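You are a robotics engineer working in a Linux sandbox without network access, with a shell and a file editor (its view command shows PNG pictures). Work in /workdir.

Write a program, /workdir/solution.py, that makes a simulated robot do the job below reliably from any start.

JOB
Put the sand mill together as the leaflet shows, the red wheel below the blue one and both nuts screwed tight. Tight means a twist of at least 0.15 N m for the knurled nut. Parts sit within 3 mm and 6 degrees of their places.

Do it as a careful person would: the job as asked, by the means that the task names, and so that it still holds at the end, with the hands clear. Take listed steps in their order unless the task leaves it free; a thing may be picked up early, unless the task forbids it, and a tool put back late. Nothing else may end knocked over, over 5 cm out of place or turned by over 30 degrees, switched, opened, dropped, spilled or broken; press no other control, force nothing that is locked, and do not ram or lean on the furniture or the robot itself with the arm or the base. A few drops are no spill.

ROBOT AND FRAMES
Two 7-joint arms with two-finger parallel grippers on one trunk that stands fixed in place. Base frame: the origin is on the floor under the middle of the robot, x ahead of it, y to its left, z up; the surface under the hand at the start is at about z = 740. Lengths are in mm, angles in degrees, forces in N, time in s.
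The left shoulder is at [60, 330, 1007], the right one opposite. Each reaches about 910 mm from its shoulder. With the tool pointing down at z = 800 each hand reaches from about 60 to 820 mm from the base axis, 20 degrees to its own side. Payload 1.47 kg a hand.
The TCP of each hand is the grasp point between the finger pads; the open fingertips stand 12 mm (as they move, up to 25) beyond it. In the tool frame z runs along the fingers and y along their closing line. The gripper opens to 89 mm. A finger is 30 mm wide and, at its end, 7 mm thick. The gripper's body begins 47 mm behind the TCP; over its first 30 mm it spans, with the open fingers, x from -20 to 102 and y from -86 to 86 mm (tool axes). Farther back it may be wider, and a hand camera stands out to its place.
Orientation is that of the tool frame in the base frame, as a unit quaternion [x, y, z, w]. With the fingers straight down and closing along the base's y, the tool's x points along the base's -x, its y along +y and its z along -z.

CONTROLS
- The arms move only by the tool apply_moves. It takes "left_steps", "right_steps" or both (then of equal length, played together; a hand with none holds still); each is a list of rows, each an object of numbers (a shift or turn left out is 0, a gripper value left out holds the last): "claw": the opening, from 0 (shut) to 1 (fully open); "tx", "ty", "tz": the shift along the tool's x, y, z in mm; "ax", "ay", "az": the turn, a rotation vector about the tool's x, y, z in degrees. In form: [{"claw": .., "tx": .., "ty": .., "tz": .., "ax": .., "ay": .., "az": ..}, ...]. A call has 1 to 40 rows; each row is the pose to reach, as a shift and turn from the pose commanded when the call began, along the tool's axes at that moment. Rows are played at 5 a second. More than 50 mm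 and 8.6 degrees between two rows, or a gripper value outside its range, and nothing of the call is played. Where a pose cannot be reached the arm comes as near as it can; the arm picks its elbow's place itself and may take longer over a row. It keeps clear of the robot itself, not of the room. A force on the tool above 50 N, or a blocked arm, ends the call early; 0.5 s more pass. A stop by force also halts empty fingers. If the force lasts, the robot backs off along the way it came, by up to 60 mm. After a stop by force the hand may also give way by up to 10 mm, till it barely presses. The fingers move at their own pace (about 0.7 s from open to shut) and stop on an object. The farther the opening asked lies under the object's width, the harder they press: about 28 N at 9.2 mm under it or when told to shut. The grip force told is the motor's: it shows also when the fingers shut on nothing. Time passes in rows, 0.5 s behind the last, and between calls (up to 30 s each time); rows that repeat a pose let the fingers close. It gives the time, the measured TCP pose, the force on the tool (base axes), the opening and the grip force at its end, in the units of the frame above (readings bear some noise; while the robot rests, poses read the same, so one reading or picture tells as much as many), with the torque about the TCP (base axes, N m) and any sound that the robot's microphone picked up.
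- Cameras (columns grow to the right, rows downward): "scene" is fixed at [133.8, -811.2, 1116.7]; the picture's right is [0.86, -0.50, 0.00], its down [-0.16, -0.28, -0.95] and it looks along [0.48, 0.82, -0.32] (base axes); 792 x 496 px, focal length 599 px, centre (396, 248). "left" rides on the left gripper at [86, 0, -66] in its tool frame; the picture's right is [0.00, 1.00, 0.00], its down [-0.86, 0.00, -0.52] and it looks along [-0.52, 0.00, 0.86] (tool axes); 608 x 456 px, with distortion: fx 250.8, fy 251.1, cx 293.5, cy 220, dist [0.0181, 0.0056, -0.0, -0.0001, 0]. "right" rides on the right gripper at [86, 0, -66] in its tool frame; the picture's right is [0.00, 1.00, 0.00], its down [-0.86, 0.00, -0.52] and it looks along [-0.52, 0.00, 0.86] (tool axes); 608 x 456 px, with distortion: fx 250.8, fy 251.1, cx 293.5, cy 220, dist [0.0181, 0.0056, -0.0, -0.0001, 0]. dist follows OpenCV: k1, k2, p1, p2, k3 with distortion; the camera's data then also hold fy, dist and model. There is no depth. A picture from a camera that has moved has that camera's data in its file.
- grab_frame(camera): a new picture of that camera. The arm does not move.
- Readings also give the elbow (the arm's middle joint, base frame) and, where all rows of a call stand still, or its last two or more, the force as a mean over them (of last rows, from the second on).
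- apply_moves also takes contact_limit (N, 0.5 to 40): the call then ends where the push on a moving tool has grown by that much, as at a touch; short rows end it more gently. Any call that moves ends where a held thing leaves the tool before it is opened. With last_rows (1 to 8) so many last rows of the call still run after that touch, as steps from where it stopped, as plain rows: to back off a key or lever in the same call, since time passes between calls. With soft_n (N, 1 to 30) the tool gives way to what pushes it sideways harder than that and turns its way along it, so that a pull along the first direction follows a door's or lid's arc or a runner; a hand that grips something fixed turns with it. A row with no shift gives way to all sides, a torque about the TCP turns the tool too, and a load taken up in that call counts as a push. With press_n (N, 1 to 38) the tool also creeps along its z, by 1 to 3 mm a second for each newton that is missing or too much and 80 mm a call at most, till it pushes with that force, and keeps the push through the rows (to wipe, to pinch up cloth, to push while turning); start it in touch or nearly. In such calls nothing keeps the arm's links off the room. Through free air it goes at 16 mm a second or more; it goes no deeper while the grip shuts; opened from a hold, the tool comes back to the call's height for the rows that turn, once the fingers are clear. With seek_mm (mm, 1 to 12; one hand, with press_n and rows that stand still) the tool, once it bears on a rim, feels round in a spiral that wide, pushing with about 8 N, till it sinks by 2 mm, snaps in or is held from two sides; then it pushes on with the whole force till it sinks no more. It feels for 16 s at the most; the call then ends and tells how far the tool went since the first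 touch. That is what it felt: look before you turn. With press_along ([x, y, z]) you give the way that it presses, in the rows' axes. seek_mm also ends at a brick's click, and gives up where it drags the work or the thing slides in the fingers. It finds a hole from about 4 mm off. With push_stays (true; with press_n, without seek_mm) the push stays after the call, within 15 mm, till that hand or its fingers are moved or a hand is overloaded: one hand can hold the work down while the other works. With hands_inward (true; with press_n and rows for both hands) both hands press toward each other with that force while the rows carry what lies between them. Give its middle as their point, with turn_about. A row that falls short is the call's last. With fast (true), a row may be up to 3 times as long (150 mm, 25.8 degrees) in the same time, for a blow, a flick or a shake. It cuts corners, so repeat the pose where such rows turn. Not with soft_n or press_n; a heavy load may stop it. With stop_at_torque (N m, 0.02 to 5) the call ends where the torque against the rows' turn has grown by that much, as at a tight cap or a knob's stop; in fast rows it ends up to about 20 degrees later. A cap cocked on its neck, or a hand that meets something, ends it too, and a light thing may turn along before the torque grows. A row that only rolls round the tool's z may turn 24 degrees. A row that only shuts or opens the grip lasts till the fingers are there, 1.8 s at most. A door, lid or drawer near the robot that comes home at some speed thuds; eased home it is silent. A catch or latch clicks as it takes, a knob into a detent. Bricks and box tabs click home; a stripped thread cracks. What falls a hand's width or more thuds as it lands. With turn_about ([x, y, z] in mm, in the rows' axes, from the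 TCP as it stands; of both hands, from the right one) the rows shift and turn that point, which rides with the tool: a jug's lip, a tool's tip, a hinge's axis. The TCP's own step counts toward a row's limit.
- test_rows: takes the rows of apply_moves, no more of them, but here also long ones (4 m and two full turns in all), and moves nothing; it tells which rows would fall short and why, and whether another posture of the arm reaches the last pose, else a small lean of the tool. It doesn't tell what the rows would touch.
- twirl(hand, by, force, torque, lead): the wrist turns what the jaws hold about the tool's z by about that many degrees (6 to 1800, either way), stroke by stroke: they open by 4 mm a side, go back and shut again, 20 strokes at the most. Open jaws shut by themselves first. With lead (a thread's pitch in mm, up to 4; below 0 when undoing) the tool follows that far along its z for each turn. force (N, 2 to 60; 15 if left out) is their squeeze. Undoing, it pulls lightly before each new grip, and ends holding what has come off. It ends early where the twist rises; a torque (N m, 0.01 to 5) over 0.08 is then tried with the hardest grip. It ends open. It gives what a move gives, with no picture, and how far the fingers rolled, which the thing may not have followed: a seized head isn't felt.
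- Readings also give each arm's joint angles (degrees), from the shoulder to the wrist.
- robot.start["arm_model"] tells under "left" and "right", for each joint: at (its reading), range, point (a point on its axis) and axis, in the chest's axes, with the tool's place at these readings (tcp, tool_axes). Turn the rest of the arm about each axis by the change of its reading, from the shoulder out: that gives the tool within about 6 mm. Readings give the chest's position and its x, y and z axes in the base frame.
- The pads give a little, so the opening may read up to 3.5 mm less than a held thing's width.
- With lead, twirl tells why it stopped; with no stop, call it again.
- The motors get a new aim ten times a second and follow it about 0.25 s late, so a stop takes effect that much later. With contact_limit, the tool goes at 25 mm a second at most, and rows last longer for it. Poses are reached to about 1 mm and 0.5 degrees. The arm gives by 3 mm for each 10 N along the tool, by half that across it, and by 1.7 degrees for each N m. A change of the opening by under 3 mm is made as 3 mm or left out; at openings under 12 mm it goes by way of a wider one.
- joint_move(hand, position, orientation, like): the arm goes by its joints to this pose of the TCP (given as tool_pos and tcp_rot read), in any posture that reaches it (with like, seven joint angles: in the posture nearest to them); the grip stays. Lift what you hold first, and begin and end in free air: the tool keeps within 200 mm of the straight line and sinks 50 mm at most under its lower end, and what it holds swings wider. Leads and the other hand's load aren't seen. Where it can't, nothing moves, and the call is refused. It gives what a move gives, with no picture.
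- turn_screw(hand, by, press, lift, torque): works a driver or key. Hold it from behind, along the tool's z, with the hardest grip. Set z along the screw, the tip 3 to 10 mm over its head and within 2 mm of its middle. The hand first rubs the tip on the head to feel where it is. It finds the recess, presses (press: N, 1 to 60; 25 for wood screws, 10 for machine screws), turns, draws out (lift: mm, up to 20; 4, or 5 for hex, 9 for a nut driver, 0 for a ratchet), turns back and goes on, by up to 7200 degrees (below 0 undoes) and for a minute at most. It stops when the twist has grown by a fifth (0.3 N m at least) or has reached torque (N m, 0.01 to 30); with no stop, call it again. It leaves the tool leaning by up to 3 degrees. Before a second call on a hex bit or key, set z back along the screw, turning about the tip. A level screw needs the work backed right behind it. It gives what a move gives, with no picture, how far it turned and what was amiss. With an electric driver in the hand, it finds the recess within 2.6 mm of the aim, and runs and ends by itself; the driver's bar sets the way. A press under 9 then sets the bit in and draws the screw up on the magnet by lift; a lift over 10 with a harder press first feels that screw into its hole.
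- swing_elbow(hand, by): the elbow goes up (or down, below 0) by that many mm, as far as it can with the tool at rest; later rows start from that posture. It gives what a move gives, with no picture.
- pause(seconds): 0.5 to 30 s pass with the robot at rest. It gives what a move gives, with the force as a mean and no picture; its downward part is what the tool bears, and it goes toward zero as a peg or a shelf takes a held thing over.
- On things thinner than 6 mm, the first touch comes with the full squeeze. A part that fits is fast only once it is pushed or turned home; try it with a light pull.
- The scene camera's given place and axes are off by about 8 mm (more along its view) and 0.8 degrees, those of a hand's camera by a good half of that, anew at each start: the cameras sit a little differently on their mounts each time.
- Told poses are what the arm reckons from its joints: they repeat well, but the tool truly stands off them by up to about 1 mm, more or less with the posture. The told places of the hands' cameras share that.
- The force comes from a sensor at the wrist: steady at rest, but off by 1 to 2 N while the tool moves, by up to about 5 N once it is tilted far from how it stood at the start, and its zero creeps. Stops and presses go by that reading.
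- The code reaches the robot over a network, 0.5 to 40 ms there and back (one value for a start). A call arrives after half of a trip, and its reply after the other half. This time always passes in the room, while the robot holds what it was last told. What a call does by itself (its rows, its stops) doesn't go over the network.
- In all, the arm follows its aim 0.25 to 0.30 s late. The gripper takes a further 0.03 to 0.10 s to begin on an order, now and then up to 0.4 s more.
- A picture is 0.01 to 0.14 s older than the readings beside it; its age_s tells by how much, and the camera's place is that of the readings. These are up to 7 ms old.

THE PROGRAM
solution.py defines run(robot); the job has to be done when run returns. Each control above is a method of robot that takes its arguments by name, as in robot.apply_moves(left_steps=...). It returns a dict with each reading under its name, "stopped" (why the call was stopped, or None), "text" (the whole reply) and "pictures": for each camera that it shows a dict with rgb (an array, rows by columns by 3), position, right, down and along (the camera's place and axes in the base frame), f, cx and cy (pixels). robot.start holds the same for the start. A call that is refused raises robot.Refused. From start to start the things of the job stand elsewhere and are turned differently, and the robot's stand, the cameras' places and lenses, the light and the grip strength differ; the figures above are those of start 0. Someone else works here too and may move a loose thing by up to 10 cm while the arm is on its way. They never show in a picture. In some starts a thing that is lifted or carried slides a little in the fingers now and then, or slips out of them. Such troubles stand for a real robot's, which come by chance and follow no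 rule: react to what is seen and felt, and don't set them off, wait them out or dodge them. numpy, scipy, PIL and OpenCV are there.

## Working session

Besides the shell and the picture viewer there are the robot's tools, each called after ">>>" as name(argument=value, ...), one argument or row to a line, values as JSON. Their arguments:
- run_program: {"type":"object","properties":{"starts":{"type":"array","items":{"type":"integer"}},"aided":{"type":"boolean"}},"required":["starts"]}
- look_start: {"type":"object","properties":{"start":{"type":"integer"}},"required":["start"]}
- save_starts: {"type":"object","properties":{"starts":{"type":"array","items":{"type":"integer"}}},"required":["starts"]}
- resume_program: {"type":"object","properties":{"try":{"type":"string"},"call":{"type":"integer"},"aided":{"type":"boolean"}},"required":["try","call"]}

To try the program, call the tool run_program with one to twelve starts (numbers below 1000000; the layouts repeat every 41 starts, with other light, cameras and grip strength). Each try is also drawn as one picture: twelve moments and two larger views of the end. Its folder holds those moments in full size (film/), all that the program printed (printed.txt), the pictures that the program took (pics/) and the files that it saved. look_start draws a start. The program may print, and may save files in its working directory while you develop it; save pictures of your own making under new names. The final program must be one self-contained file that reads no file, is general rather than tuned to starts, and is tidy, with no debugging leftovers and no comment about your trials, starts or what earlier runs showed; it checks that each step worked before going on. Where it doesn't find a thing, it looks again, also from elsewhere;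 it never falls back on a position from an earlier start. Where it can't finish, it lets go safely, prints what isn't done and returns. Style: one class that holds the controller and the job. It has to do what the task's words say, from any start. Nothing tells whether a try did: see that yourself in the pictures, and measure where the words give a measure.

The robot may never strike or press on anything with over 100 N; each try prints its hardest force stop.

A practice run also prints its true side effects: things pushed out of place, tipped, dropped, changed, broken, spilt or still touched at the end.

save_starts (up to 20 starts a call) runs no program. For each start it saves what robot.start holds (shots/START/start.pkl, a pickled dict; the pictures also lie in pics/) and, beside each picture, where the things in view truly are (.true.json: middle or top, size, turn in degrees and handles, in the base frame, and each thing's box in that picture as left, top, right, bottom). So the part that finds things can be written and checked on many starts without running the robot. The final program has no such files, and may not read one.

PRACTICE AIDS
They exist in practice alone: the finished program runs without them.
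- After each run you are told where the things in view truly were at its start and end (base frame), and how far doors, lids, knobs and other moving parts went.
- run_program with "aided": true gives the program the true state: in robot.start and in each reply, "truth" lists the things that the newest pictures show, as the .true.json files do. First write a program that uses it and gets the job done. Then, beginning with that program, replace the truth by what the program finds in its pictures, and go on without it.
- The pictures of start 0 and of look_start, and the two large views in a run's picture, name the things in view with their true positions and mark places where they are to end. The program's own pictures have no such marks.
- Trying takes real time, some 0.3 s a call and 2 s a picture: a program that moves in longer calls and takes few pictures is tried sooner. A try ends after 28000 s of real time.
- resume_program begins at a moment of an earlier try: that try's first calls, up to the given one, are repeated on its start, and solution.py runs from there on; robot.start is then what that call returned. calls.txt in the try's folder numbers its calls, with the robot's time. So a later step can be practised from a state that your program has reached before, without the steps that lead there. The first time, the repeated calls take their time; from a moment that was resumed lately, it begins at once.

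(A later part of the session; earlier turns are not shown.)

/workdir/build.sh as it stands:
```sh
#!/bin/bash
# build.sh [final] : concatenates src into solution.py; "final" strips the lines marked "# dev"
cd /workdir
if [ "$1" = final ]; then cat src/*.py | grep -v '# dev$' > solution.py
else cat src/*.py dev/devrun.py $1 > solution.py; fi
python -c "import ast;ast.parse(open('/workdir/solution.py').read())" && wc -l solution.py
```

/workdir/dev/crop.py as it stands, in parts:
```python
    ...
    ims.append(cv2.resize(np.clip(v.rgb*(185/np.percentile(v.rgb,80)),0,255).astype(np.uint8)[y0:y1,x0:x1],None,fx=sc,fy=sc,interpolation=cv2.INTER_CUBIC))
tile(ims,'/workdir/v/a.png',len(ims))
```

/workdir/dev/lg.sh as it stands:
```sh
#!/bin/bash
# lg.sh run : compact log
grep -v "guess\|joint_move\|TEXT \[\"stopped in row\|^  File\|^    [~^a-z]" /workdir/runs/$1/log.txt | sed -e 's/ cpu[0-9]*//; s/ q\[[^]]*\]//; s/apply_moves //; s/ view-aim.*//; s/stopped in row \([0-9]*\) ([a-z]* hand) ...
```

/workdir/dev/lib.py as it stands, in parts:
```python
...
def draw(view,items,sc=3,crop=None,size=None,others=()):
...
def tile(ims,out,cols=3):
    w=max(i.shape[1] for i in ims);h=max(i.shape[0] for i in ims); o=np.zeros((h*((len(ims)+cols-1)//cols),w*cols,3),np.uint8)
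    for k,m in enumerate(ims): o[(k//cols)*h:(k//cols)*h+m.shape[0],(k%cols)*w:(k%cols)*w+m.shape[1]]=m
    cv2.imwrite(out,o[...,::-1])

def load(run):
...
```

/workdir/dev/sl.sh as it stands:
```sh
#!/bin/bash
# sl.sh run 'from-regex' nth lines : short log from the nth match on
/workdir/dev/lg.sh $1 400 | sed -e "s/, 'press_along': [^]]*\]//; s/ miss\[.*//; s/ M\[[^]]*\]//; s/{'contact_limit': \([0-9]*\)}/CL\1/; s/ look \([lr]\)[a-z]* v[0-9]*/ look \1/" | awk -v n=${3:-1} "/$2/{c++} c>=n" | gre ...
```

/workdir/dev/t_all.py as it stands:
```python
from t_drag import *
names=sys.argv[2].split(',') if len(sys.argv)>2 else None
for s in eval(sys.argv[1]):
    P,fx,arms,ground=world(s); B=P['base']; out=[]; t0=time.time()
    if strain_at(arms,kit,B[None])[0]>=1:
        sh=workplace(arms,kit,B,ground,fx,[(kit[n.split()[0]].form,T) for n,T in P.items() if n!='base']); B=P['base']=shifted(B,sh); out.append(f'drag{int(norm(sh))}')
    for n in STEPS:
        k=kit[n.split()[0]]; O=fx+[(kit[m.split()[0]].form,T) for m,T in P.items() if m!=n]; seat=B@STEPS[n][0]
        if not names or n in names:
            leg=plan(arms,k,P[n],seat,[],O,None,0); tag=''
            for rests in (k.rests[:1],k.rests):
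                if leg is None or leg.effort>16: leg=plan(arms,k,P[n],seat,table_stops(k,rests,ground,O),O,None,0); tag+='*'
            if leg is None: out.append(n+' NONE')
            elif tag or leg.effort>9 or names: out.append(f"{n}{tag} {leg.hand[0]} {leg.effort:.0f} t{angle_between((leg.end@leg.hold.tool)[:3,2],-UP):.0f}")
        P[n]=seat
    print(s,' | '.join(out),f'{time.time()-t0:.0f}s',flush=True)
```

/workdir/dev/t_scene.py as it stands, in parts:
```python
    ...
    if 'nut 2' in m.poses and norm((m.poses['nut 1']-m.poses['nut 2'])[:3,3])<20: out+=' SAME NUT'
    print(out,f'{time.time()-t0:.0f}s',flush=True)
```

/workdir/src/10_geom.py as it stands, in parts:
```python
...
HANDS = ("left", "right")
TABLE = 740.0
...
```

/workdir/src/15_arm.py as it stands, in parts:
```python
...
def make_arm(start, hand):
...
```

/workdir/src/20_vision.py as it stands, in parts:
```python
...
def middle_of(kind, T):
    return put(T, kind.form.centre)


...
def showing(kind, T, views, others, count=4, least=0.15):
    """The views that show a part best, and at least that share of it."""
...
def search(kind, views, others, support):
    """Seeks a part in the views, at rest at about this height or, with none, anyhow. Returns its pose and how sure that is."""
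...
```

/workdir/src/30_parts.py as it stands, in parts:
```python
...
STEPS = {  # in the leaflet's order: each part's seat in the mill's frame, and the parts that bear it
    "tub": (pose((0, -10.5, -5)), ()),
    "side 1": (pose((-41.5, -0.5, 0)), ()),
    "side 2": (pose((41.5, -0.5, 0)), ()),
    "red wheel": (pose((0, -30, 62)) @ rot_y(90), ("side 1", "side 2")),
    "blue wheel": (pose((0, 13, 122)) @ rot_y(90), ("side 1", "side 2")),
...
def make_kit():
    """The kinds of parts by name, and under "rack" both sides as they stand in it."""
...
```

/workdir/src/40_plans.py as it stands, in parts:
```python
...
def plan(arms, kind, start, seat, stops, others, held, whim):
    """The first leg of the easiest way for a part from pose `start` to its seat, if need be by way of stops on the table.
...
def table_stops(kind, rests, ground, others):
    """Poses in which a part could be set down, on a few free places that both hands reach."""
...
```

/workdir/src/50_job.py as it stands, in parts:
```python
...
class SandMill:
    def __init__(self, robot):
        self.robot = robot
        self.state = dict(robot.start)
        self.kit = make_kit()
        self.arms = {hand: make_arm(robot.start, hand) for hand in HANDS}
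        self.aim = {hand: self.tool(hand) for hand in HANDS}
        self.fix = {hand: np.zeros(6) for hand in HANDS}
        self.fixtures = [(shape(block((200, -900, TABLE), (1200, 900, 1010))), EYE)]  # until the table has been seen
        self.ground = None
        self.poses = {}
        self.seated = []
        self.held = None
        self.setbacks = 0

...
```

```bash
cd /workdir/dev; cat > t_tumble.py <<'E'
from lib import *
kit=make_kit()
run,call,name,v0,v1=sys.argv[1],int(sys.argv[2]),sys.argv[3].replace('_',' '),int(sys.argv[4]),int(sys.argv[5])
d=load(run); s=d['snap'][call]; V=[d['view'](i) for i in range(v0,v1)]
P={n:T for n,T in s['poses'].items() if n!=name}; O=d['fixtures']+[(kit[n.split()[0]].form,T) for n,T in P.items()]; k=kit[name.split()[0]]
arms={h:make_arm(d['start'],h) for h in HANDS}
ims=[]
for sup in (TABLE,TABLE+18,None,None,None):
    t0=time.time(); T,sure=search(k,V,O,sup)
    if T is None: print(sup,None); continue
    print(sup,middle_of(k,T),'axis',T[:3,2],round(sure,2),f'{time.time()-t0:.0f}s')
    if sup is None:
        near=showing(k,T,V,O)
        ims+=[draw(v,[(k.form,T)],size=300,others=O) for v in (near*4)[:4]]
        seat=P['base']@STEPS[name][0]
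        leg=plan(arms,k,T,seat,[],O,None,0)
        if leg is None or leg.effort>16: leg=plan(arms,k,T,seat,table_stops(k,k.rests[:1],s['ground'],O),O,None,0)
        print('  plan',leg and (leg.hand,leg.effort,leg.seated,leg.hold.width))
tile(ims,'/workdir/v/a.png',4)
E
python t_tumble.py 023_start6 136 red_wheel 33 43
```

```text
740.0 [552.21 108.04 784.76] axis [0.03 0.71 0.7 ] 0.43 2s
758.0 [552.61 108.53 787.34] axis [-0.28  0.96  0.03] 0.42 1s
None [551.49 109.96 788.71] axis [ 0.36  0.17 -0.92] 0.76 5s
  plan ('left', np.float64(9.764150426527479), True, 32)
None [551.5  109.96 788.76] axis [ 0.37  0.17 -0.91] 0.75 5s
  plan ('left', np.float64(9.684345038241737), True, 32)
None [551.48 109.94 788.67] axis [ 0.36  0.17 -0.92] 0.76 5s
  plan ('left', np.float64(9.791248118306846), True, 32)
```

View /workdir/v/a.png

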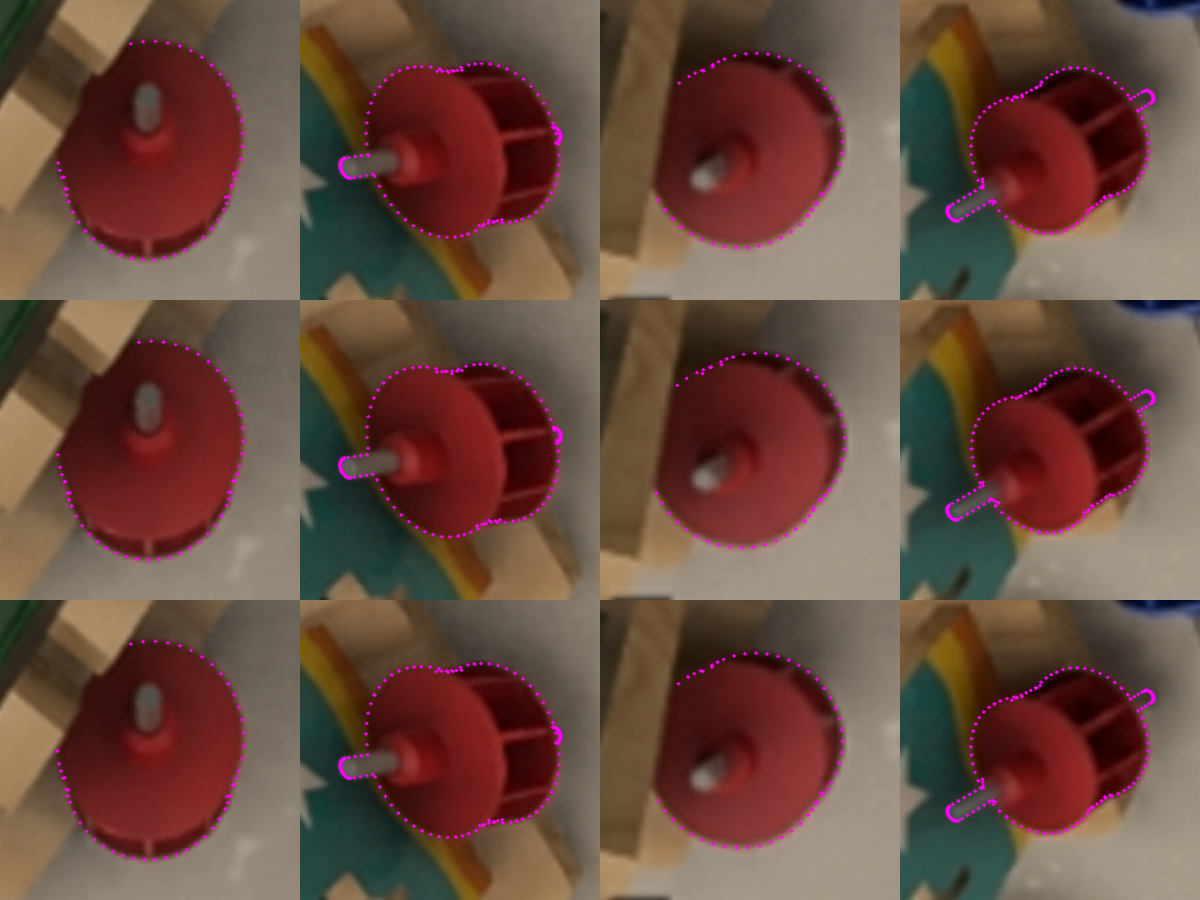

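```bash
cd /workdir/dev; (nohup python t_all.py "range(41)" > /tmp/all.txt 2>&1 &); cd ..; cp -r src src_024; ./build.sh
```

```text
1739 solution.py
```

>>> run_program(
  starts=[5,8,7,6,0,10,11,12,15,16],
)

```text
start 5: the program ran to its end; ended at 345 s after 188 calls; force stops 0; side effects: none; picture: runs/024_start5/film.png
truly, at the start (base frame, mm): mill base middle [464.0, 119.0, 751.0], turned -91.0 degrees; catch tub middle [392.0, -154.0, 755.0], turned 7.0 degrees; mill side middle [542.0, 315.0, 847.0], turned -90.0 degrees; mill side middle [542.0, 245.0, 847.0], turned -90.0 degrees; paddle wheel middle [305.0, 369.0, 768.0], turned -87.0 degrees; paddle wheel middle [411.0, 290.0, 779.0], turned -90.0 degrees; mill bridge middle [470.0, -160.0, 763.0], turned -87.0 degrees; mill funnel middle [592.0, -35.0, 771.0], turned 26.0 degrees; mill sieve middle [378.0, -371.0, 750.0], turned 126.0 degrees; knurled nut middle [323.0, -238.0, 746.0], turned -44.0 degrees; knurled nut middle [395.0, -21.0, 746.0], turned 153.0 degrees
truly, at the end (base frame, mm): mill base middle [464.0, 119.0, 751.0], turned -91.0 degrees; mill side middle [486.0, 394.0, 841.0], turned 130.0 degrees; mill side middle [464.0, 160.0, 847.0], turned -91.0 degrees; paddle wheel middle [305.0, 369.0, 768.0], turned -87.0 degrees; paddle wheel middle [411.0, 290.0, 779.0], turned -90.0 degrees; mill bridge middle [470.0, -160.0, 763.0], turned -87.0 degrees; mill funnel middle [592.0, -35.0, 771.0], turned 26.0 degrees; mill sieve middle [378.0, -371.0, 750.0], turned 126.0 degrees; knurled nut middle [323.0, -238.0, 746.0], turned -44.0 degrees; knurled nut middle [395.0, -21.0, 746.0], turned 153.0 degrees
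Setback: the side 2 can't be lined up with its seat
Setback: something is in the way of the left hand
Setback: no hand can bring the side 2 to its seat
Setback: no hand can bring the side 2 to its seat
Setback: no hand can bring the side 2 to its seat
Setback: no hand can bring the side 2 to its seat
Setback: no hand can bring the side 2 to its seat
Setback: no hand can bring the side 2 to its seat
Not in place: side 2, red wheel, blue wheel, bridge, nut 1, nut 2, funnel, sieve
t 345.4 cpu 29 pics 63

start 8: the program ran to its end; ended at 885 s after 462 calls; force stops 0; side effects: none; picture: runs/024_start8/film.png
truly, at the start (base frame, mm): mill base middle [572.0, 65.0, 751.0], turned -169.0 degrees; catch tub middle [445.0, -178.0, 755.0], turned 110.0 degrees; mill side middle [642.0, 265.0, 847.0], turned -90.0 degrees; mill side middle [642.0, 195.0, 847.0], turned -90.0 degrees; paddle wheel middle [401.0, 8.0, 768.0], turned 48.0 degrees; paddle wheel middle [406.0, 330.0, 772.0], turned 70.0 degrees; mill bridge middle [564.0, -245.0, 763.0], turned -90.0 degrees; mill funnel middle [789.0, -294.0, 771.0], turned -89.0 degrees; mill sieve middle [557.0, -101.0, 750.0], turned -22.0 degrees; knurled nut middle [416.0, -372.0, 746.0], turned -109.0 degrees; knurled nut middle [659.0, -401.0, 746.0], turned 160.0 degrees
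truly, at the end (base frame, mm): mill base middle [571.0, 64.0, 751.0], turned -168.0 degrees; catch tub middle [570.0, 74.0, 772.0], turned 11.0 degrees; mill side middle [570.0, 65.0, 851.0], turned -172.0 degrees; mill side middle [615.0, 75.0, 848.0], turned -168.0 degrees; paddle wheel middle [406.0, -118.0, 768.0], turned 149.0 degrees; paddle wheel middle [406.0, 330.0, 772.0], turned 70.0 degrees; mill bridge middle [564.0, -245.0, 763.0], turned -90.0 degrees; mill funnel middle [789.0, -294.0, 771.0], turned -89.0 degrees; mill sieve middle [557.0, -101.0, 750.0], turned -22.0 degrees; knurled nut middle [416.0, -372.0, 746.0], turned -109.0 degrees; knurled nut middle [659.0, -401.0, 746.0], turned 160.0 degrees
Setback: the tub doesn't sit right
Setback: the mill isn't where it was
Setback: the mill isn't where it was
Setback: the mill isn't where it was
Setback: something is in the way of the right hand
Setback: the mill isn't where it was
Setback: the mill isn't where it was
Setback: the mill isn't where it was
Not in place: red wheel, blue wheel, bridge, nut 1, nut 2, funnel, sieve
t 885.3 cpu 161 pics 152

start 7: the program ran to its end; ended at 662 s after 277 calls; force stops 0; side effects: none; picture: runs/024_start7/film.png
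truly, at the start (base frame, mm): mill base middle [680.0, 50.0, 751.0], turned 46.0 degrees; catch tub middle [807.0, -339.0, 755.0], turned -29.0 degrees; mill side middle [692.0, 265.0, 847.0], turned -90.0 degrees; mill side middle [692.0, 195.0, 847.0], turned -90.0 degrees; paddle wheel middle [438.0, 185.0, 768.0], turned -67.0 degrees; paddle wheel middle [475.0, 322.0, 768.0], turned -115.0 degrees; mill bridge middle [620.0, -210.0, 763.0], turned -87.0 degrees; mill funnel middle [457.0, -159.0, 771.0], turned -73.0 degrees; mill sieve middle [523.0, -43.0, 750.0], turned -2.0 degrees; knurled nut middle [535.0, -126.0, 746.0], turned -44.0 degrees; knurled nut middle [692.0, -123.0, 746.0], turned 59.0 degrees
truly, at the end (base frame, mm): mill base middle [680.0, 49.0, 751.0], turned 46.0 degrees; catch tub middle [688.0, 43.0, 772.0], turned 46.0 degrees; mill side middle [710.0, 79.0, 847.0], turned 46.0 degrees; mill side middle [652.0, 19.0, 847.0], turned 46.0 degrees; paddle wheel middle [438.0, 185.0, 768.0], turned -67.0 degrees; paddle wheel middle [475.0, 322.0, 768.0], turned -115.0 degrees; mill bridge middle [620.0, -210.0, 763.0], turned -87.0 degrees; mill funnel middle [457.0, -159.0, 771.0], turned -73.0 degrees; mill sieve middle [523.0, -43.0, 750.0], turned -2.0 degrees; knurled nut middle [535.0, -126.0, 746.0], turned -44.0 degrees; knurled nut middle [692.0, -123.0, 746.0], turned 59.0 degrees
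Setback: no hand can bring the red wheel to its seat
Setback: no hand can bring the red wheel to its seat
Setback: no hand can bring the red wheel to its seat
Setback: no hand can bring the red wheel to its seat
Setback: no hand can bring the red wheel to its seat
Setback: no hand can bring the red wheel to its seat
Setback: no hand can bring the red wheel to its seat
Not in place: red wheel, blue wheel, bridge, nut 1, nut 2, funnel, sieve
t 662.1 cpu 205 pics 95

start 6: the program ran to its end; ended at 788 s after 313 calls; force stops 0; side effects: none; picture: runs/024_start6/film.png
truly, at the start (base frame, mm): mill base middle [527.0, 35.0, 751.0], turned 73.0 degrees; catch tub middle [534.0, -219.0, 755.0], turned 127.0 degrees; mill side middle [692.0, 315.0, 847.0], turned -90.0 degrees; mill side middle [692.0, 245.0, 847.0], turned -90.0 degrees; paddle wheel middle [557.0, 395.0, 768.0], turned -178.0 degrees; paddle wheel middle [489.0, 193.0, 768.0], turned -17.0 degrees; mill bridge middle [625.0, -151.0, 763.0], turned -87.0 degrees; mill funnel middle [682.0, -18.0, 771.0], turned -101.0 degrees; mill sieve middle [484.0, -357.0, 750.0], turned -162.0 degrees; knurled nut middle [788.0, 84.0, 746.0], turned 97.0 degrees; knurled nut middle [768.0, -2.0, 746.0], turned -1.0 degrees
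truly, at the end (base frame, mm): mill base middle [527.0, 35.0, 751.0], turned 73.0 degrees; catch tub middle [537.0, 32.0, 772.0], turned 163.0 degrees; mill side middle [540.0, 74.0, 848.0], turned 73.0 degrees; mill side middle [515.0, -4.0, 848.0], turned 73.0 degrees; paddle wheel middle [555.0, 26.0, 824.0], turned 73.0 degrees; paddle wheel middle [514.0, 39.0, 884.0], turned -107.0 degrees; mill bridge middle [511.0, 40.0, 932.0], turned 72.0 degrees; mill funnel middle [525.0, 36.0, 954.0], turned -155.0 degrees; mill sieve middle [525.0, 36.0, 986.0], turned -56.0 degrees; knurled nut middle [505.0, 85.0, 943.0], turned 80.0 degrees; knurled nut middle [480.0, 7.0, 943.0], turned 145.0 degrees
The sand mill is built, and both nuts are tight.
t 787.5 cpu 55 pics 75

start 0: the program ran to its end; ended at 752 s after 286 calls; force stops 0; side effects: none; picture: runs/024_start0/film.png
truly, at the start (base frame, mm): mill base middle [633.0, 14.0, 751.0], turned 100.0 degrees; catch tub middle [426.0, -205.0, 755.0], turned 44.0 degrees; mill side middle [642.0, 265.0, 847.0], turned -90.0 degrees; mill side middle [642.0, 195.0, 847.0], turned -90.0 degrees; paddle wheel middle [419.0, 118.0, 768.0], turned 110.0 degrees; paddle wheel middle [410.0, -47.0, 768.0], turned -1.0 degrees; mill bridge middle [568.0, -206.0, 763.0], turned -86.0 degrees; mill funnel middle [609.0, -341.0, 777.0], turned -64.0 degrees; mill sieve middle [468.0, -296.0, 750.0], turned -69.0 degrees; knurled nut middle [760.0, -19.0, 746.0], turned 10.0 degrees; knurled nut middle [449.0, -418.0, 746.0], turned 125.0 degrees
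truly, at the end (base frame, mm): mill base middle [631.0, 12.0, 751.0], turned 96.0 degrees; catch tub middle [642.0, 13.0, 772.0], turned 96.0 degrees; mill side middle [627.0, 53.0, 848.0], turned 96.0 degrees; mill side middle [636.0, -28.0, 848.0], turned 96.0 degrees; paddle wheel middle [661.0, 16.0, 824.0], turned -84.0 degrees; paddle wheel middle [618.0, 11.0, 884.0], turned -83.0 degrees; mill bridge middle [614.0, 11.0, 932.0], turned 97.0 degrees; mill funnel middle [629.0, 13.0, 954.0], turned 32.0 degrees; mill sieve middle [629.0, 13.0, 986.0], turned -107.0 degrees; knurled nut middle [591.0, 49.0, 943.0], turned 168.0 degrees; knurled nut middle [600.0, -32.0, 943.0], turned 35.0 degrees
The sand mill is built, and both nuts are tight.
t 752.5 cpu 47 pics 72

start 10: the program ran to its end; ended at 753 s after 293 calls; force stops 0; side effects: none; picture: runs/024_start10/film.png
truly, at the start (base frame, mm): mill base middle [596.0, 147.0, 751.0], turned 103.0 degrees; catch tub middle [738.0, -159.0, 755.0], turned -100.0 degrees; mill side middle [692.0, 365.0, 847.0], turned -90.0 degrees; mill side middle [692.0, 295.0, 847.0], turned -90.0 degrees; paddle wheel middle [752.0, 145.0, 768.0], turned -100.0 degrees; paddle wheel middle [441.0, 458.0, 768.0], turned 20.0 degrees; mill bridge middle [625.0, -101.0, 763.0], turned -85.0 degrees; mill funnel middle [461.0, -29.0, 771.0], turned 140.0 degrees; mill sieve middle [528.0, -225.0, 750.0], turned 135.0 degrees; knurled nut middle [622.0, -318.0, 746.0], turned 134.0 degrees; knurled nut middle [426.0, -206.0, 746.0], turned -89.0 degrees
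truly, at the end (base frame, mm): mill base middle [594.0, 145.0, 751.0], turned 100.0 degrees; catch tub middle [604.0, 146.0, 772.0], turned -80.0 degrees; mill side middle [588.0, 186.0, 847.0], turned 100.0 degrees; mill side middle [602.0, 104.0, 847.0], turned 100.0 degrees; paddle wheel middle [624.0, 150.0, 824.0], turned -80.0 degrees; paddle wheel middle [582.0, 143.0, 884.0], turned 100.0 degrees; mill bridge middle [577.0, 143.0, 932.0], turned 101.0 degrees; mill funnel middle [592.0, 145.0, 954.0], turned 62.0 degrees; mill sieve middle [593.0, 145.0, 986.0], turned 115.0 degrees; knurled nut middle [566.0, 98.0, 943.0], turned -162.0 degrees; knurled nut middle [552.0, 179.0, 943.0], turned -119.0 degrees
The sand mill is built, and both nuts are tight.
t 752.8 cpu 40 pics 75

start 11: the program ran to its end; ended at 542 s after 302 calls; force stops 0; side effects: none; picture: runs/024_start11/film.png
truly, at the start (base frame, mm): mill base middle [555.0, 79.0, 751.0], turned -90.0 degrees; catch tub middle [645.0, -87.0, 755.0], turned -27.0 degrees; mill side middle [592.0, 315.0, 847.0], turned -90.0 degrees; mill side middle [592.0, 245.0, 847.0], turned -90.0 degrees; paddle wheel middle [421.0, 395.0, 768.0], turned -179.0 degrees; paddle wheel middle [344.0, -22.0, 768.0], turned -49.0 degrees; mill bridge middle [520.0, -160.0, 763.0], turned -87.0 degrees; mill funnel middle [385.0, -236.0, 771.0], turned -45.0 degrees; mill sieve middle [399.0, -395.0, 750.0], turned -166.0 degrees; knurled nut middle [375.0, -121.0, 746.0], turned 87.0 degrees; knurled nut middle [563.0, -57.0, 746.0], turned 8.0 degrees
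truly, at the end (base frame, mm): mill base middle [556.0, 78.0, 751.0], turned -90.0 degrees; catch tub middle [546.0, 77.0, 772.0], turned -90.0 degrees; mill side middle [555.0, 36.0, 847.0], turned -90.0 degrees; mill side middle [555.0, 119.0, 847.0], turned -90.0 degrees; paddle wheel middle [526.0, 78.0, 824.0], turned -90.0 degrees; paddle wheel middle [568.0, 78.0, 884.0], turned -90.0 degrees; mill bridge middle [419.0, -105.0, 745.0], turned -83.0 degrees; mill funnel middle [385.0, -236.0, 771.0], turned -45.0 degrees; mill sieve middle [399.0, -395.0, 750.0], turned -166.0 degrees; knurled nut middle [375.0, -121.0, 746.0], turned 87.0 degrees; knurled nut middle [563.0, -57.0, 746.0], turned 8.0 degrees
Setback: the bridge has slipped out of the fingers
Setback: no hand can bring the bridge to its seat
Setback: no hand can bring the bridge to its seat
Setback: no hand can bring the bridge to its seat
Setback: no hand can bring the bridge to its seat
Setback: no hand can bring the bridge to its seat
Setback: no hand can bring the bridge to its seat
Not in place: bridge, nut 1, nut 2, funnel, sieve
t 541.5 cpu 73 pics 105

start 12: the program ran to its end; ended at 982 s after 429 calls; force stops 0; side effects: none; picture: runs/024_start12/film.png
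truly, at the start (base frame, mm): mill base middle [521.0, 60.0, 751.0], turned -160.0 degrees; catch tub middle [712.0, -254.0, 755.0], turned 94.0 degrees; mill side middle [692.0, 315.0, 847.0], turned -90.0 degrees; mill side middle [692.0, 245.0, 847.0], turned -90.0 degrees; paddle wheel middle [689.0, 127.0, 768.0], turned 0.0 degrees; paddle wheel middle [625.0, 404.0, 768.0], turned 77.0 degrees; mill bridge middle [622.0, -167.0, 763.0], turned -85.0 degrees; mill funnel middle [451.0, -344.0, 771.0], turned 14.0 degrees; mill sieve middle [520.0, -121.0, 750.0], turned 56.0 degrees; knurled nut middle [689.0, -105.0, 746.0], turned -6.0 degrees; knurled nut middle [645.0, -365.0, 746.0], turned -14.0 degrees
truly, at the end (base frame, mm): mill base middle [521.0, 60.0, 751.0], turned -161.0 degrees; catch tub middle [518.0, 70.0, 772.0], turned 19.0 degrees; mill side middle [482.0, 47.0, 847.0], turned -161.0 degrees; mill side middle [559.0, 74.0, 848.0], turned -161.0 degrees; paddle wheel middle [511.0, 88.0, 824.0], turned 19.0 degrees; paddle wheel middle [525.0, 48.0, 884.0], turned 19.0 degrees; mill bridge middle [526.0, 44.0, 932.0], turned -161.0 degrees; mill funnel middle [522.0, 58.0, 954.0], turned -174.0 degrees; mill sieve middle [522.0, 57.0, 986.0], turned 111.0 degrees; knurled nut middle [494.0, 13.0, 943.0], turned 0.0 degrees; knurled nut middle [571.0, 40.0, 943.0], turned -13.0 degrees
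Setback: the tub has slipped out of the fingers
Setback: the bridge has slipped out of the fingers
Setback: the sieve isn't between the pads
Setback: the sieve has slipped out of the fingers
The sand mill is built, and both nuts are tight.
t 982.4 cpu 58 pics 119

start 15: the program ran to its end; ended at 774 s after 309 calls; force stops 0; side effects: none; picture: runs/024_start15/film.png
truly, at the start (base frame, mm): mill base middle [585.0, -45.0, 751.0], turned 77.0 degrees; catch tub middle [512.0, -493.0, 755.0], turned -15.0 degrees; mill side middle [592.0, 215.0, 847.0], turned -90.0 degrees; mill side middle [592.0, 145.0, 847.0], turned -90.0 degrees; paddle wheel middle [362.0, 30.0, 768.0], turned 37.0 degrees; paddle wheel middle [555.0, 298.0, 768.0], turned -121.0 degrees; mill bridge middle [520.0, -260.0, 763.0], turned -87.0 degrees; mill funnel middle [404.0, -281.0, 771.0], turned 125.0 degrees; mill sieve middle [387.0, -395.0, 750.0], turned 40.0 degrees; knurled nut middle [379.0, -198.0, 746.0], turned -54.0 degrees; knurled nut middle [654.0, -338.0, 746.0], turned -67.0 degrees
truly, at the end (base frame, mm): mill base middle [584.0, -44.0, 751.0], turned 75.0 degrees; catch tub middle [594.0, -47.0, 772.0], turned -15.0 degrees; mill side middle [596.0, -5.0, 848.0], turned 75.0 degrees; mill side middle [574.0, -84.0, 848.0], turned 75.0 degrees; paddle wheel middle [613.0, -51.0, 824.0], turned 75.0 degrees; paddle wheel middle [572.0, -41.0, 884.0], turned -105.0 degrees; mill bridge middle [568.0, -39.0, 932.0], turned 75.0 degrees; mill funnel middle [583.0, -43.0, 954.0], turned 18.0 degrees; mill sieve middle [583.0, -43.0, 986.0], turned -126.0 degrees; knurled nut middle [560.0, 5.0, 943.0], turned 57.0 degrees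; knurled nut middle [539.0, -74.0, 943.0], turned -20.0 degrees
Setback: the red wheel isn't between the pads
The sand mill is built, and both nuts are tight.
t 774.0 cpu 48 pics 80

start 16: the program ran to its end; ended at 876 s after 377 calls; force stops 0; side effects: none; picture: runs/024_start16/film.png
truly, at the start (base frame, mm): mill base middle [585.0, -37.0, 751.0], turned -141.0 degrees; catch tub middle [517.0, -473.0, 755.0], turned 12.0 degrees; mill side middle [642.0, 215.0, 847.0], turned -90.0 degrees; mill side middle [642.0, 145.0, 847.0], turned -90.0 degrees; paddle wheel middle [410.0, -57.0, 768.0], turned -62.0 degrees; paddle wheel middle [617.0, 300.0, 768.0], turned -133.0 degrees; mill bridge middle [573.0, -270.0, 763.0], turned -87.0 degrees; mill funnel middle [742.0, -373.0, 771.0], turned 91.0 degrees; mill sieve middle [441.0, -363.0, 750.0], turned 54.0 degrees; knurled nut middle [741.0, 54.0, 746.0], turned -110.0 degrees; knurled nut middle [725.0, -10.0, 746.0], turned 4.0 degrees
truly, at the end (base frame, mm): mill base middle [585.0, -37.0, 751.0], turned -141.0 degrees; mill side middle [553.0, -62.0, 848.0], turned -141.0 degrees; mill side middle [617.0, -10.0, 847.0], turned -141.0 degrees; paddle wheel middle [567.0, -13.0, 824.0], turned 39.0 degrees; paddle wheel middle [594.0, -46.0, 884.0], turned -141.0 degrees; mill bridge middle [596.0, -50.0, 932.0], turned -141.0 degrees; mill funnel middle [587.0, -38.0, 954.0], turned 101.0 degrees; mill sieve middle [587.0, -38.0, 986.0], turned -179.0 degrees; knurled nut middle [640.0, -39.0, 943.0], turned -139.0 degrees; knurled nut middle [576.0, -90.0, 943.0], turned 48.0 degrees
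The sand mill is built, and both nuts are tight.
t 875.6 cpu 53 pics 81
```

```bash
cd /workdir; cat /tmp/all.txt; W=170 dev/sl.sh 024_start5 'plan side 2' 1 75
```

```text
0 nut 1* r 15 t32 5s
1 nut 1* l 12 t10 | nut 2* l 12 t20 6s
2 drag129 | nut 1 NONE 9s
3 nut 2* r 14 t32 5s
4  4s
5  4s
6 nut 1* l 12 t20 | nut 2* r 13 t20 6s
7 red wheel NONE | nut 2* r 13 t10 26s
8  4s
9  4s
10  3s
11  8s
12  16s
13 drag76 | nut 1* r 12 t10 | nut 2* r 12 t10 40s
14 drag27 | nut 2* l 12 t10 28s
15  10s
16 nut 1* l 12 t10 | nut 2* l 12 t20 9s
17  4s
18  4s
19  5s
20 nut 2* r 12 t20 5s
21  4s
22 drag109 5s
23 drag64 4s
24  7s
25  5s
26  4s
27  4s
28  5s
29 nut 1* r 12 t10 | nut 2* r 12 t10 6s
30  4s
31 nut 1* r 12 t10 | nut 2* r 12 t10 8s
32 nut 1* l 12 t10 5s
33  5s
34  3s
35  5s
36 drag58 | nut 1* r 14 t32 5s
37  5s
38  5s
39 drag91 | nut 2* r 12 t10 6s
40 drag75 | nut 2* r 13 t32 7s
plan side 2 left 5.22 [ 564.33 314.22 905.68 -127.36 127.19 0. ] [ 483.52 77.04 905.68 126.35 -128.2 0. ] True
 #90 163.5s l n2 pos[485.4, 160.7, 976.7] F[0.0, 0.3, 0.3] w74.2/0.0
 #92 look l
 follow 0.96 0.96 [-1.69 0.78 0.02]
 sight [-1.69 0.78 0.02] [-0. 0.02 0.04] 0.96
 #93 167.1s l n1 pos[562.9, 314.8, 976.9] F[0.2, 0.2, -0.1] w74.2/0.1
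 #94 172.4s l n24 CL6 pos[562.6, 314.5, 905.6] F[0.1, 0.2, 0.1] w74.2/0.0
 #95 173.8s l n2 pos[562.6, 314.5, 905.9] F[-0.2, 0.2, 0.8] w64.7/27.6
 #96 175.1s l n4 pos[562.8, 314.7, 945.3] F[0.0, 0.1, -1.5] w64.7/27.8
 #97 look l
 follow 0.92 0.92 [ 0.38 0.59 -0.14]
 grip [-0.05 -0.03 0.09 0.14 -0.22 -0.05] 0.92
plan side 2 left 4.61 [ 562.7 315.02 945.69 127.4 -127.13 -0.02] [ 483.49 76.98 905.77 126.12 -128.07 0.09] True
 #100 look l
 follow 0.51 0.56 [ -0. 1.42 -17.02]
 grip [ 0.13 0.15 -0.07 0.07 -0.24 0. ] 0.51
 mill [ 0.22 0.02 -0.1 0. 0. 0.02] 0.97
 off [ 0.37 0.5 -18.2 ] [-0.31 0.14 -0.02]
 #101 181.0s l n7 CL6 pos[483.6, 76.4, 930.3] F[-1.0, 0.8, 3.5] w64.7/27.7
 #102 look l
 follow 0.48 0.51 [ 0.18 1.13 -17.35]
 grip [-0.03 -0.01 -0.13 0. -0.1 -0.01] 0.48
 mill [-0.15 -0.06 0. -0.01 0. -0.07] 0.92
 off [-0.05 0.59 -2.72] [ 0.01 0.06 -0.17]
 #103 182.1s l n1 CL6 pos[483.8, 76.5, 930.3] F[-2.3, 1.2, 7.8] w64.7/28.0
 #104 look l
 follow 0.48 0.54 [ 0.29 0.97 -17.56]
 grip [ 0.23 0.03 -0.02 -0.01 -0.1 -0.03] 0.48
 mill [ 0.11 -0.03 -0.01 -0. 0. 0.04] 0.93
 off [-0.21 0.62 -2.75] [-0.07 0.01 0.35]
 #105 183.1s l n1 CL6 pos[483.8, 75.9, 930.3] F[-3.3, 0.9, 12.1] w64.7/27.9
 #106 look l
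 follow 0.49 0.5 [ 0.48 1.89 -17.86]
 grip [-0.01 0.01 -0.07 -0.02 -0.24 -0.02] 0.49
 mill [-0.05 -0. -0.01 -0. 0. 0.03] 0.94
 off [-0.19 1.27 -2.82] [-0.13 0.07 -0.13]
 #107 184.4s l n2 CL6 pos[484.0, 76.6, 930.1] F[-3.5, 0.4, 14.7] w64.7/28.4
SETBACK the side 2 can't be lined up with its seat
 #108 185.4s pause l n0 {'seconds': 0.5} pos[484.1, 76.6, 930.1] F[-3.3, 0.2, 14.6] w64.7/28.2 
 #112 look r
 #114 look r
 #116 look r
 #118 look r
 #120 look r
 mill [0.22 0.54 0.22 0.01 0.01 0.03] 0.88
review tub 3 0.89 0.89
review side 1 3 0.9 0.9
review red wheel 0 0.0 0.0
review blue wheel 1 0.83 0.66
review bridge 4 0.94 0.94
review nut 1 3 1.0 1.0
review nut 2 4 1.0 1.0
review funnel 4 0.98 0.98
review sieve 4 0.94 0.84
plan side 2 left 5.49 [ 470. 380. 1130. 76.07 163.14 -0. ] [ 484.17 76.96 905.48 125.75 -127.72 0.79] True
 #124 look l
 follow 0.44 0.45 [0.56 2.69 0.77]
 grip [ 0.09 0.05 -0.02 -0.02 0.29 -0.03] 0.44
 mill [-0.62 -0.7 -0.24 -0. 0.01 -0.05] 0.95
 off [ -0.51 0.56 -17.43] [ 0.26 -0.34 -0.15]
 #125 219.8s l n7 CL6 pos[484.0, 77.0, 939.9] F[-0.3, 0.1, 0.0] w64.7/28.0 STOP5 touch
 #126 220.6s l n1 pos[484.0, 77.7, 945.6] F[-0.1, 0.4, -1.0] w64.7/27.9
SETBACK something is in the way of the left hand
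 #127 221.6s pause l n0 {'seconds': 0.5} pos[484.3, 77.6, 945.5] F[-0.2, 0.6, -1.0] w64.7/27.6 
 #131 look r
 #133 look r
 #135 look r
 #137 look r
 #139 look r
 mill [ 0.45 0.26 -0.14 0. 0.01 0.05] 0.87
review tub 3 0.83 0.83
review side 1 3 0.89 0.89
review red wheel 0 0.0 0.0
review blue wheel 2 0.83 0.48
review bridge 4 0.92 0.92
```

View /workdir/runs/024_start5/film.png

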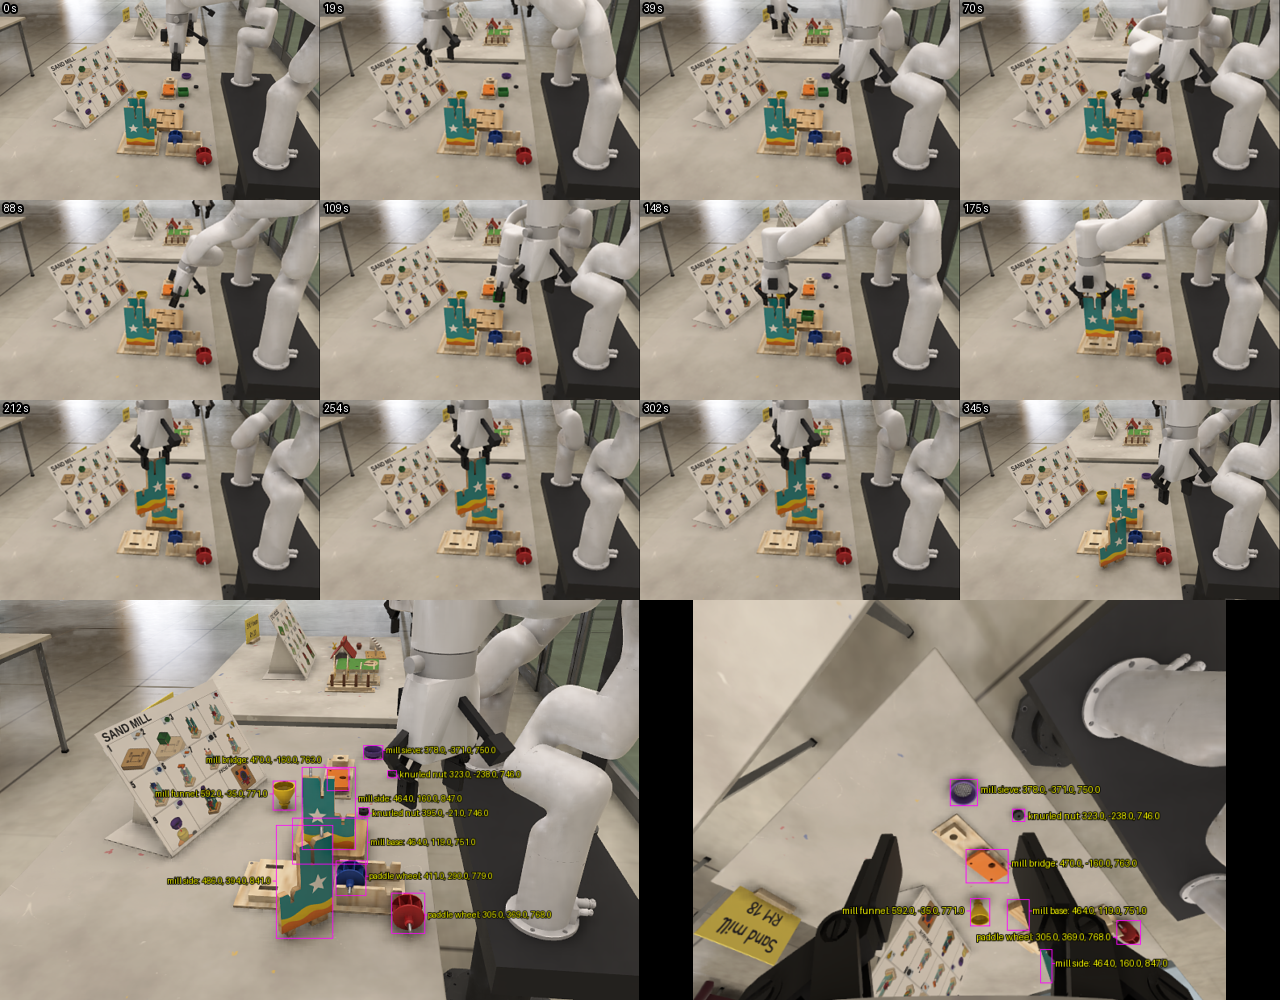

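```bash
cd /workdir/dev; S=608 python ov.py 024_start5 97 100 102 124
```

```text
(no output)
```

View /workdir/v/a.png

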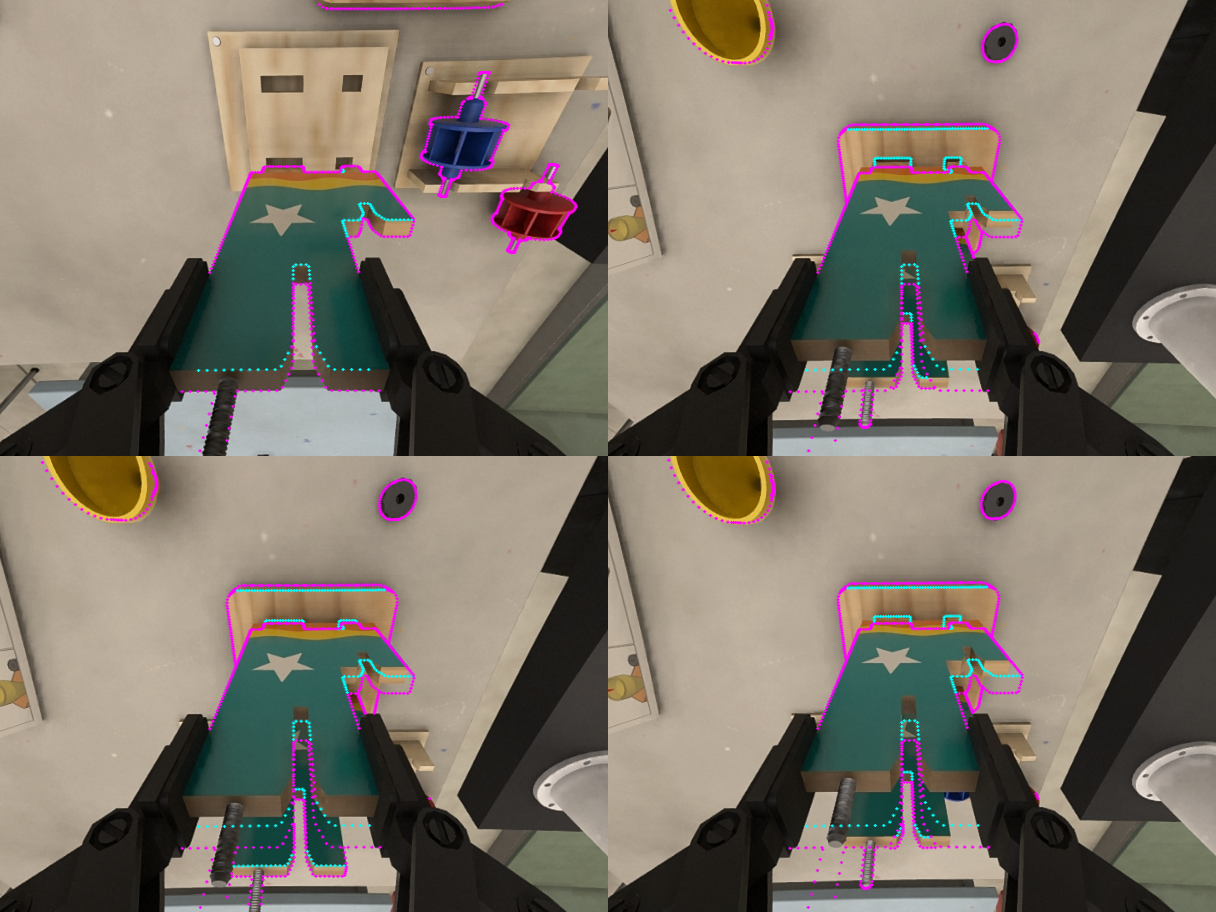

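```bash
cd /workdir; W=170 dev/sl.sh 024_start8 'plan tub' 1 110 | grep -v "look [lr]$\|^review"
```

```text
plan tub right 5.4 [ 444.71 -178.34 774.21 98.93 140.23 -8.66] [569.58 75.61 791.21 108.97 133.08 -9.53] True
 #57 136.8s r n2 pos[299.9, -500.2, 1090.3] F[0.1, -0.2, 0.1] w62.7/0.2
 follow 0.82 0.82 [ 0.31 0.16 -0.05]
 sight [ 0.31 0.17 -0.06] [-0. -0.01 -0.05] 0.82
 #62 147.9s r n1 pos[441.7, -169.6, 828.3] F[0.2, -0.2, 0.4] w62.7/0.1
 #63 152.3s r n19 CL6 pos[445.6, -177.9, 774.0] F[0.3, -0.2, 0.4] w62.7/0.0
 #64 153.5s r n2 pos[445.6, -177.9, 774.2] F[0.4, -0.2, 0.8] w54.1/27.9
 #65 154.7s r n3 pos[444.5, -178.3, 804.1] F[-0.1, 0.1, 0.0] w54.1/0.7
 follow 0.68 0.68 [ 0.28 -0.72 -0.27]
 grip [-0.4 -0.02 0.08 -0.01 -0.01 0. ] 0.68
plan tub right 4.74 [ 445.48 -178.43 804.15 175.07 30.15 -15.29] [569.52 76.02 791.21 108.97 133.09 -9.54] True
 follow 0.68 0.67 [ 0.07 -0.45 -0.38]
 grip [ 0.04 0. 0.13 0.01 -0.16 -0.01] 0.68
 mill [-0.25 0.35 0.08 0. 0. -0.09] 0.85
 off [ 0.06 -0.69 -18.76] [ 0.22 -0.05 0.06]
 #70 160.2s r n6 CL6 pos[569.8, 75.9, 803.3] F[-0.1, -0.2, -0.2] w54.1/28.6
 follow 0.69 0.69 [ 0.09 -0.6 -0.39]
 grip [-0.08 -0.01 0.11 0.03 -0.05 -0.03] 0.69
 mill [ 0.15 -0.08 0.03 0. 0. -0.04] 0.83
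 off [-0.11 -0.05 0.14] [ 0.23 -0.04 0.02]
 #72 161.1s r n1 CL6 pos[569.9, 75.9, 800.2] F[-0.1, -0.2, -0.6] w54.1/28.0
 #73 162.6s r n5 CL6 pos[570.4, 76.4, 796.0] F[-0.1, -0.5, 0.3] w54.1/28.4 STOP5 touch
 short [0.71 0.55 4.56]
 #74 171.0s r n39 {'press_n': 6} pos[570.6, 76.0, 795.8] F[-1.7, -1.9, 4.9] w54.1/27.1
 short [0.91 0.15 4.36]
 #75 171.8s r n1 pos[569.1, 75.7, 804.2] F[0.1, -0.2, -0.8] w54.1/27.8
 follow 0.69 0.69 [ 0.1 -0.6 -0.36]
 grip [-0.21 -0.01 0.07 0. 0.05 0.01] 0.69
 mill [ 0.15 0.21 -0.11 0. -0. -0.01] 0.82
 off [ 0.45 0.13 -0.73] [ 0.01 -0.13 0.06]
 #77 173.0s r n2 CL6 pos[571.0, 75.9, 800.6] F[-0.2, -0.3, -0.4] w54.1/27.5
 #78 173.8s r n1 CL6 pos[571.1, 75.9, 799.5] F[-0.3, -0.4, -0.1] w54.1/28.3
 #79 175.2s r n4 CL6 pos[571.6, 76.1, 796.3] F[0.0, 0.1, 0.4] w54.1/27.8 STOP4 touch
 short [0.25 0.27 4.83]
 #80 183.6s r n39 {'press_n': 6} pos[573.6, 76.2, 795.9] F[1.2, -0.5, 4.7] w54.1/27.6
 short [2.25 0.37 4.43]
 #81 184.6s r n2 pos[571.8, 75.8, 803.4] F[0.1, -0.2, -0.1] w54.1/28.1
 follow 0.69 0.69 [ 0.02 -0.31 -0.23]
 grip [-0.07 -0.02 0.04 -0. 0.02 0.02] 0.69
 mill [-0.37 0.02 0.02 0. 0. -0. ] 0.82
 off [-1.87 0.15 0.11] [-0.08 0.12 0.09]
 #83 185.7s r n2 CL6 pos[570.4, 77.1, 800.5] F[-0.1, -0.1, -0.1] w54.1/28.1
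 #84 186.5s r n1 CL6 pos[570.5, 77.0, 799.3] F[0.0, -0.2, 0.0] w54.1/28.4
 #85 187.5s r n1 CL6 pos[571.1, 77.8, 800.4] F[0.4, 0.0, -0.4] w54.1/28.0
 #86 188.3s r n1 CL6 pos[570.7, 77.4, 799.1] F[0.4, -0.4, -0.2] w54.1/27.8
 #87 189.7s r n4 CL6 pos[571.1, 77.9, 796.0] F[0.0, -0.1, 0.5] w54.1/28.3 STOP4 touch
 short [0.62 0.23 4.49]
 #88 198.1s r n39 {'press_n': 6} pos[572.0, 78.5, 795.9] F[0.8, -0.9, 5.6] w54.1/27.2
 short [1.52 0.83 4.39]
 #89 198.9s r n1 pos[570.0, 78.3, 802.3] F[0.3, -0.4, -0.4] w54.1/28.4
 follow 0.73 0.77 [-0.08 0.45 0.06]
 grip [ 0.03 0.01 0.01 0.02 0.13 -0.01] 0.73
 mill [ 0.22 -0.11 0.12 0. -0. 0.01] 0.82
 off [-0.31 -2.31 1.23] [-0.18 0.04 0.08]
 #91 199.9s r n1 CL6 pos[570.4, 75.3, 804.2] F[-0.2, -0.5, 0.0] w54.1/27.6
 follow 0.7 0.71 [ 0.04 -0.23 -0.04]
 grip [-0.11 -0.01 0.01 0.01 -0.05 0.01] 0.7
 mill [ 0.01 0.07 -0.03 0. 0. 0.02] 0.82
 off [-0.73 0.72 -0.68] [-0.15 0.12 0.11]
 #93 201.1s r n2 CL6 pos[568.9, 76.8, 800.8] F[-0.1, -0.2, -0.4] w54.1/28.2
 #94 201.8s r n1 CL6 pos[568.2, 77.4, 799.7] F[-0.3, -0.3, -0.5] w54.1/29.3
 #95 203.2s r n4 CL6 pos[568.3, 76.6, 796.3] F[1.8, -0.4, -0.1] w54.1/27.4 STOP4 touch
 short [ 0.08 -0.48 4.78]
 #96 211.6s r n39 {'press_n': 6} pos[569.3, 78.2, 795.9] F[1.4, 0.0, 5.0] w54.1/28.3
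 short [1.08 1.12 4.38]
 #97 212.4s r n1 pos[567.3, 77.2, 802.7] F[0.0, -0.1, -0.7] w54.1/28.0
 follow 0.72 0.72 [ 0.03 -0.39 -0.21]
 grip [-0.08 0.01 0.03 0.04 -0.01 -0.03] 0.72
 mill [ 0.93 0.06 0.11 -0. 0. 0.3 ] 0.82
 off [ 1.39 -1.35 0.84] [-0.08 -0.02 -0.1 ]
 #99 213.4s r n1 CL6 pos[569.6, 75.7, 804.0] F[-0.1, 0.0, 0.0] w54.1/28.1
 follow 0.7 0.7 [0.04 0.02 0.01]
 grip [ 0.01 0.05 -0. 0.01 -0. -0. ] 0.7
 mill [-0.16 -0.1 -0. 0. -0. 0.03] 0.83
 off [-0.83 0.26 -0.46] [-0.1 0.01 0.45]
 #101 214.6s r n2 CL6 pos[567.6, 75.4, 800.7] F[-0.2, -0.2, -0.2] w54.1/27.3
 #102 215.4s r n1 CL6 pos[567.8, 75.3, 799.9] F[-0.1, -0.1, -0.3] w54.1/28.5
 #103 216.2s r n1 CL6 pos[567.2, 74.3, 800.0] F[0.0, -0.9, -0.3] w54.1/28.2
 #104 216.9s r n1 CL6 pos[567.0, 74.6, 798.2] F[-0.1, -0.6, -0.2] w54.1/28.0
 #105 217.7s r n1 CL6 pos[567.6, 75.5, 801.1] F[0.1, -0.3, -0.1] w54.1/28.5
 #106 218.5s r n1 CL6 pos[567.6, 75.2, 799.9] F[-0.4, -0.1, 0.0] w54.1/27.7
 #107 220.1s r n5 CL6 pos[567.4, 75.2, 788.6] F[-0.1, -0.6, 2.2] w54.1/28.3
 short [ 0.08 0.3 -2.94]
 #108 221.3s r n2 pos[567.2, 75.2, 787.1] F[0.2, -0.3, -0.1] w63.4/0.1
 #109 222.5s r n3 pos[565.8, 80.9, 822.1] F[0.1, -0.1, 0.3] w63.4/0.1
 mill [ 0.07 0.17 -0.01 0. 0. 0. ] 0.71
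 follow 0.37 0.61 [-1.35 -0.2 4.63]
 placed tub [-1.32 -0.35 4.63] 0.64 0.61
 mill [-0.14 -0.17 -0.27 0.01 0. -0. ] 0.85
 follow 0.41 0.82 [-1.5 0.37 4.7 ]
 placed tub [-1.47 0.43 4.7 ] 0.32 0.82
SETBACK the tub doesn't sit right
 #117 232.6s pause l n0 {'seconds': 0.5} pos[300.4, 499.8, 1089.7] F[-0.2, 0.0, 0.1] w88.8/0.0 
```

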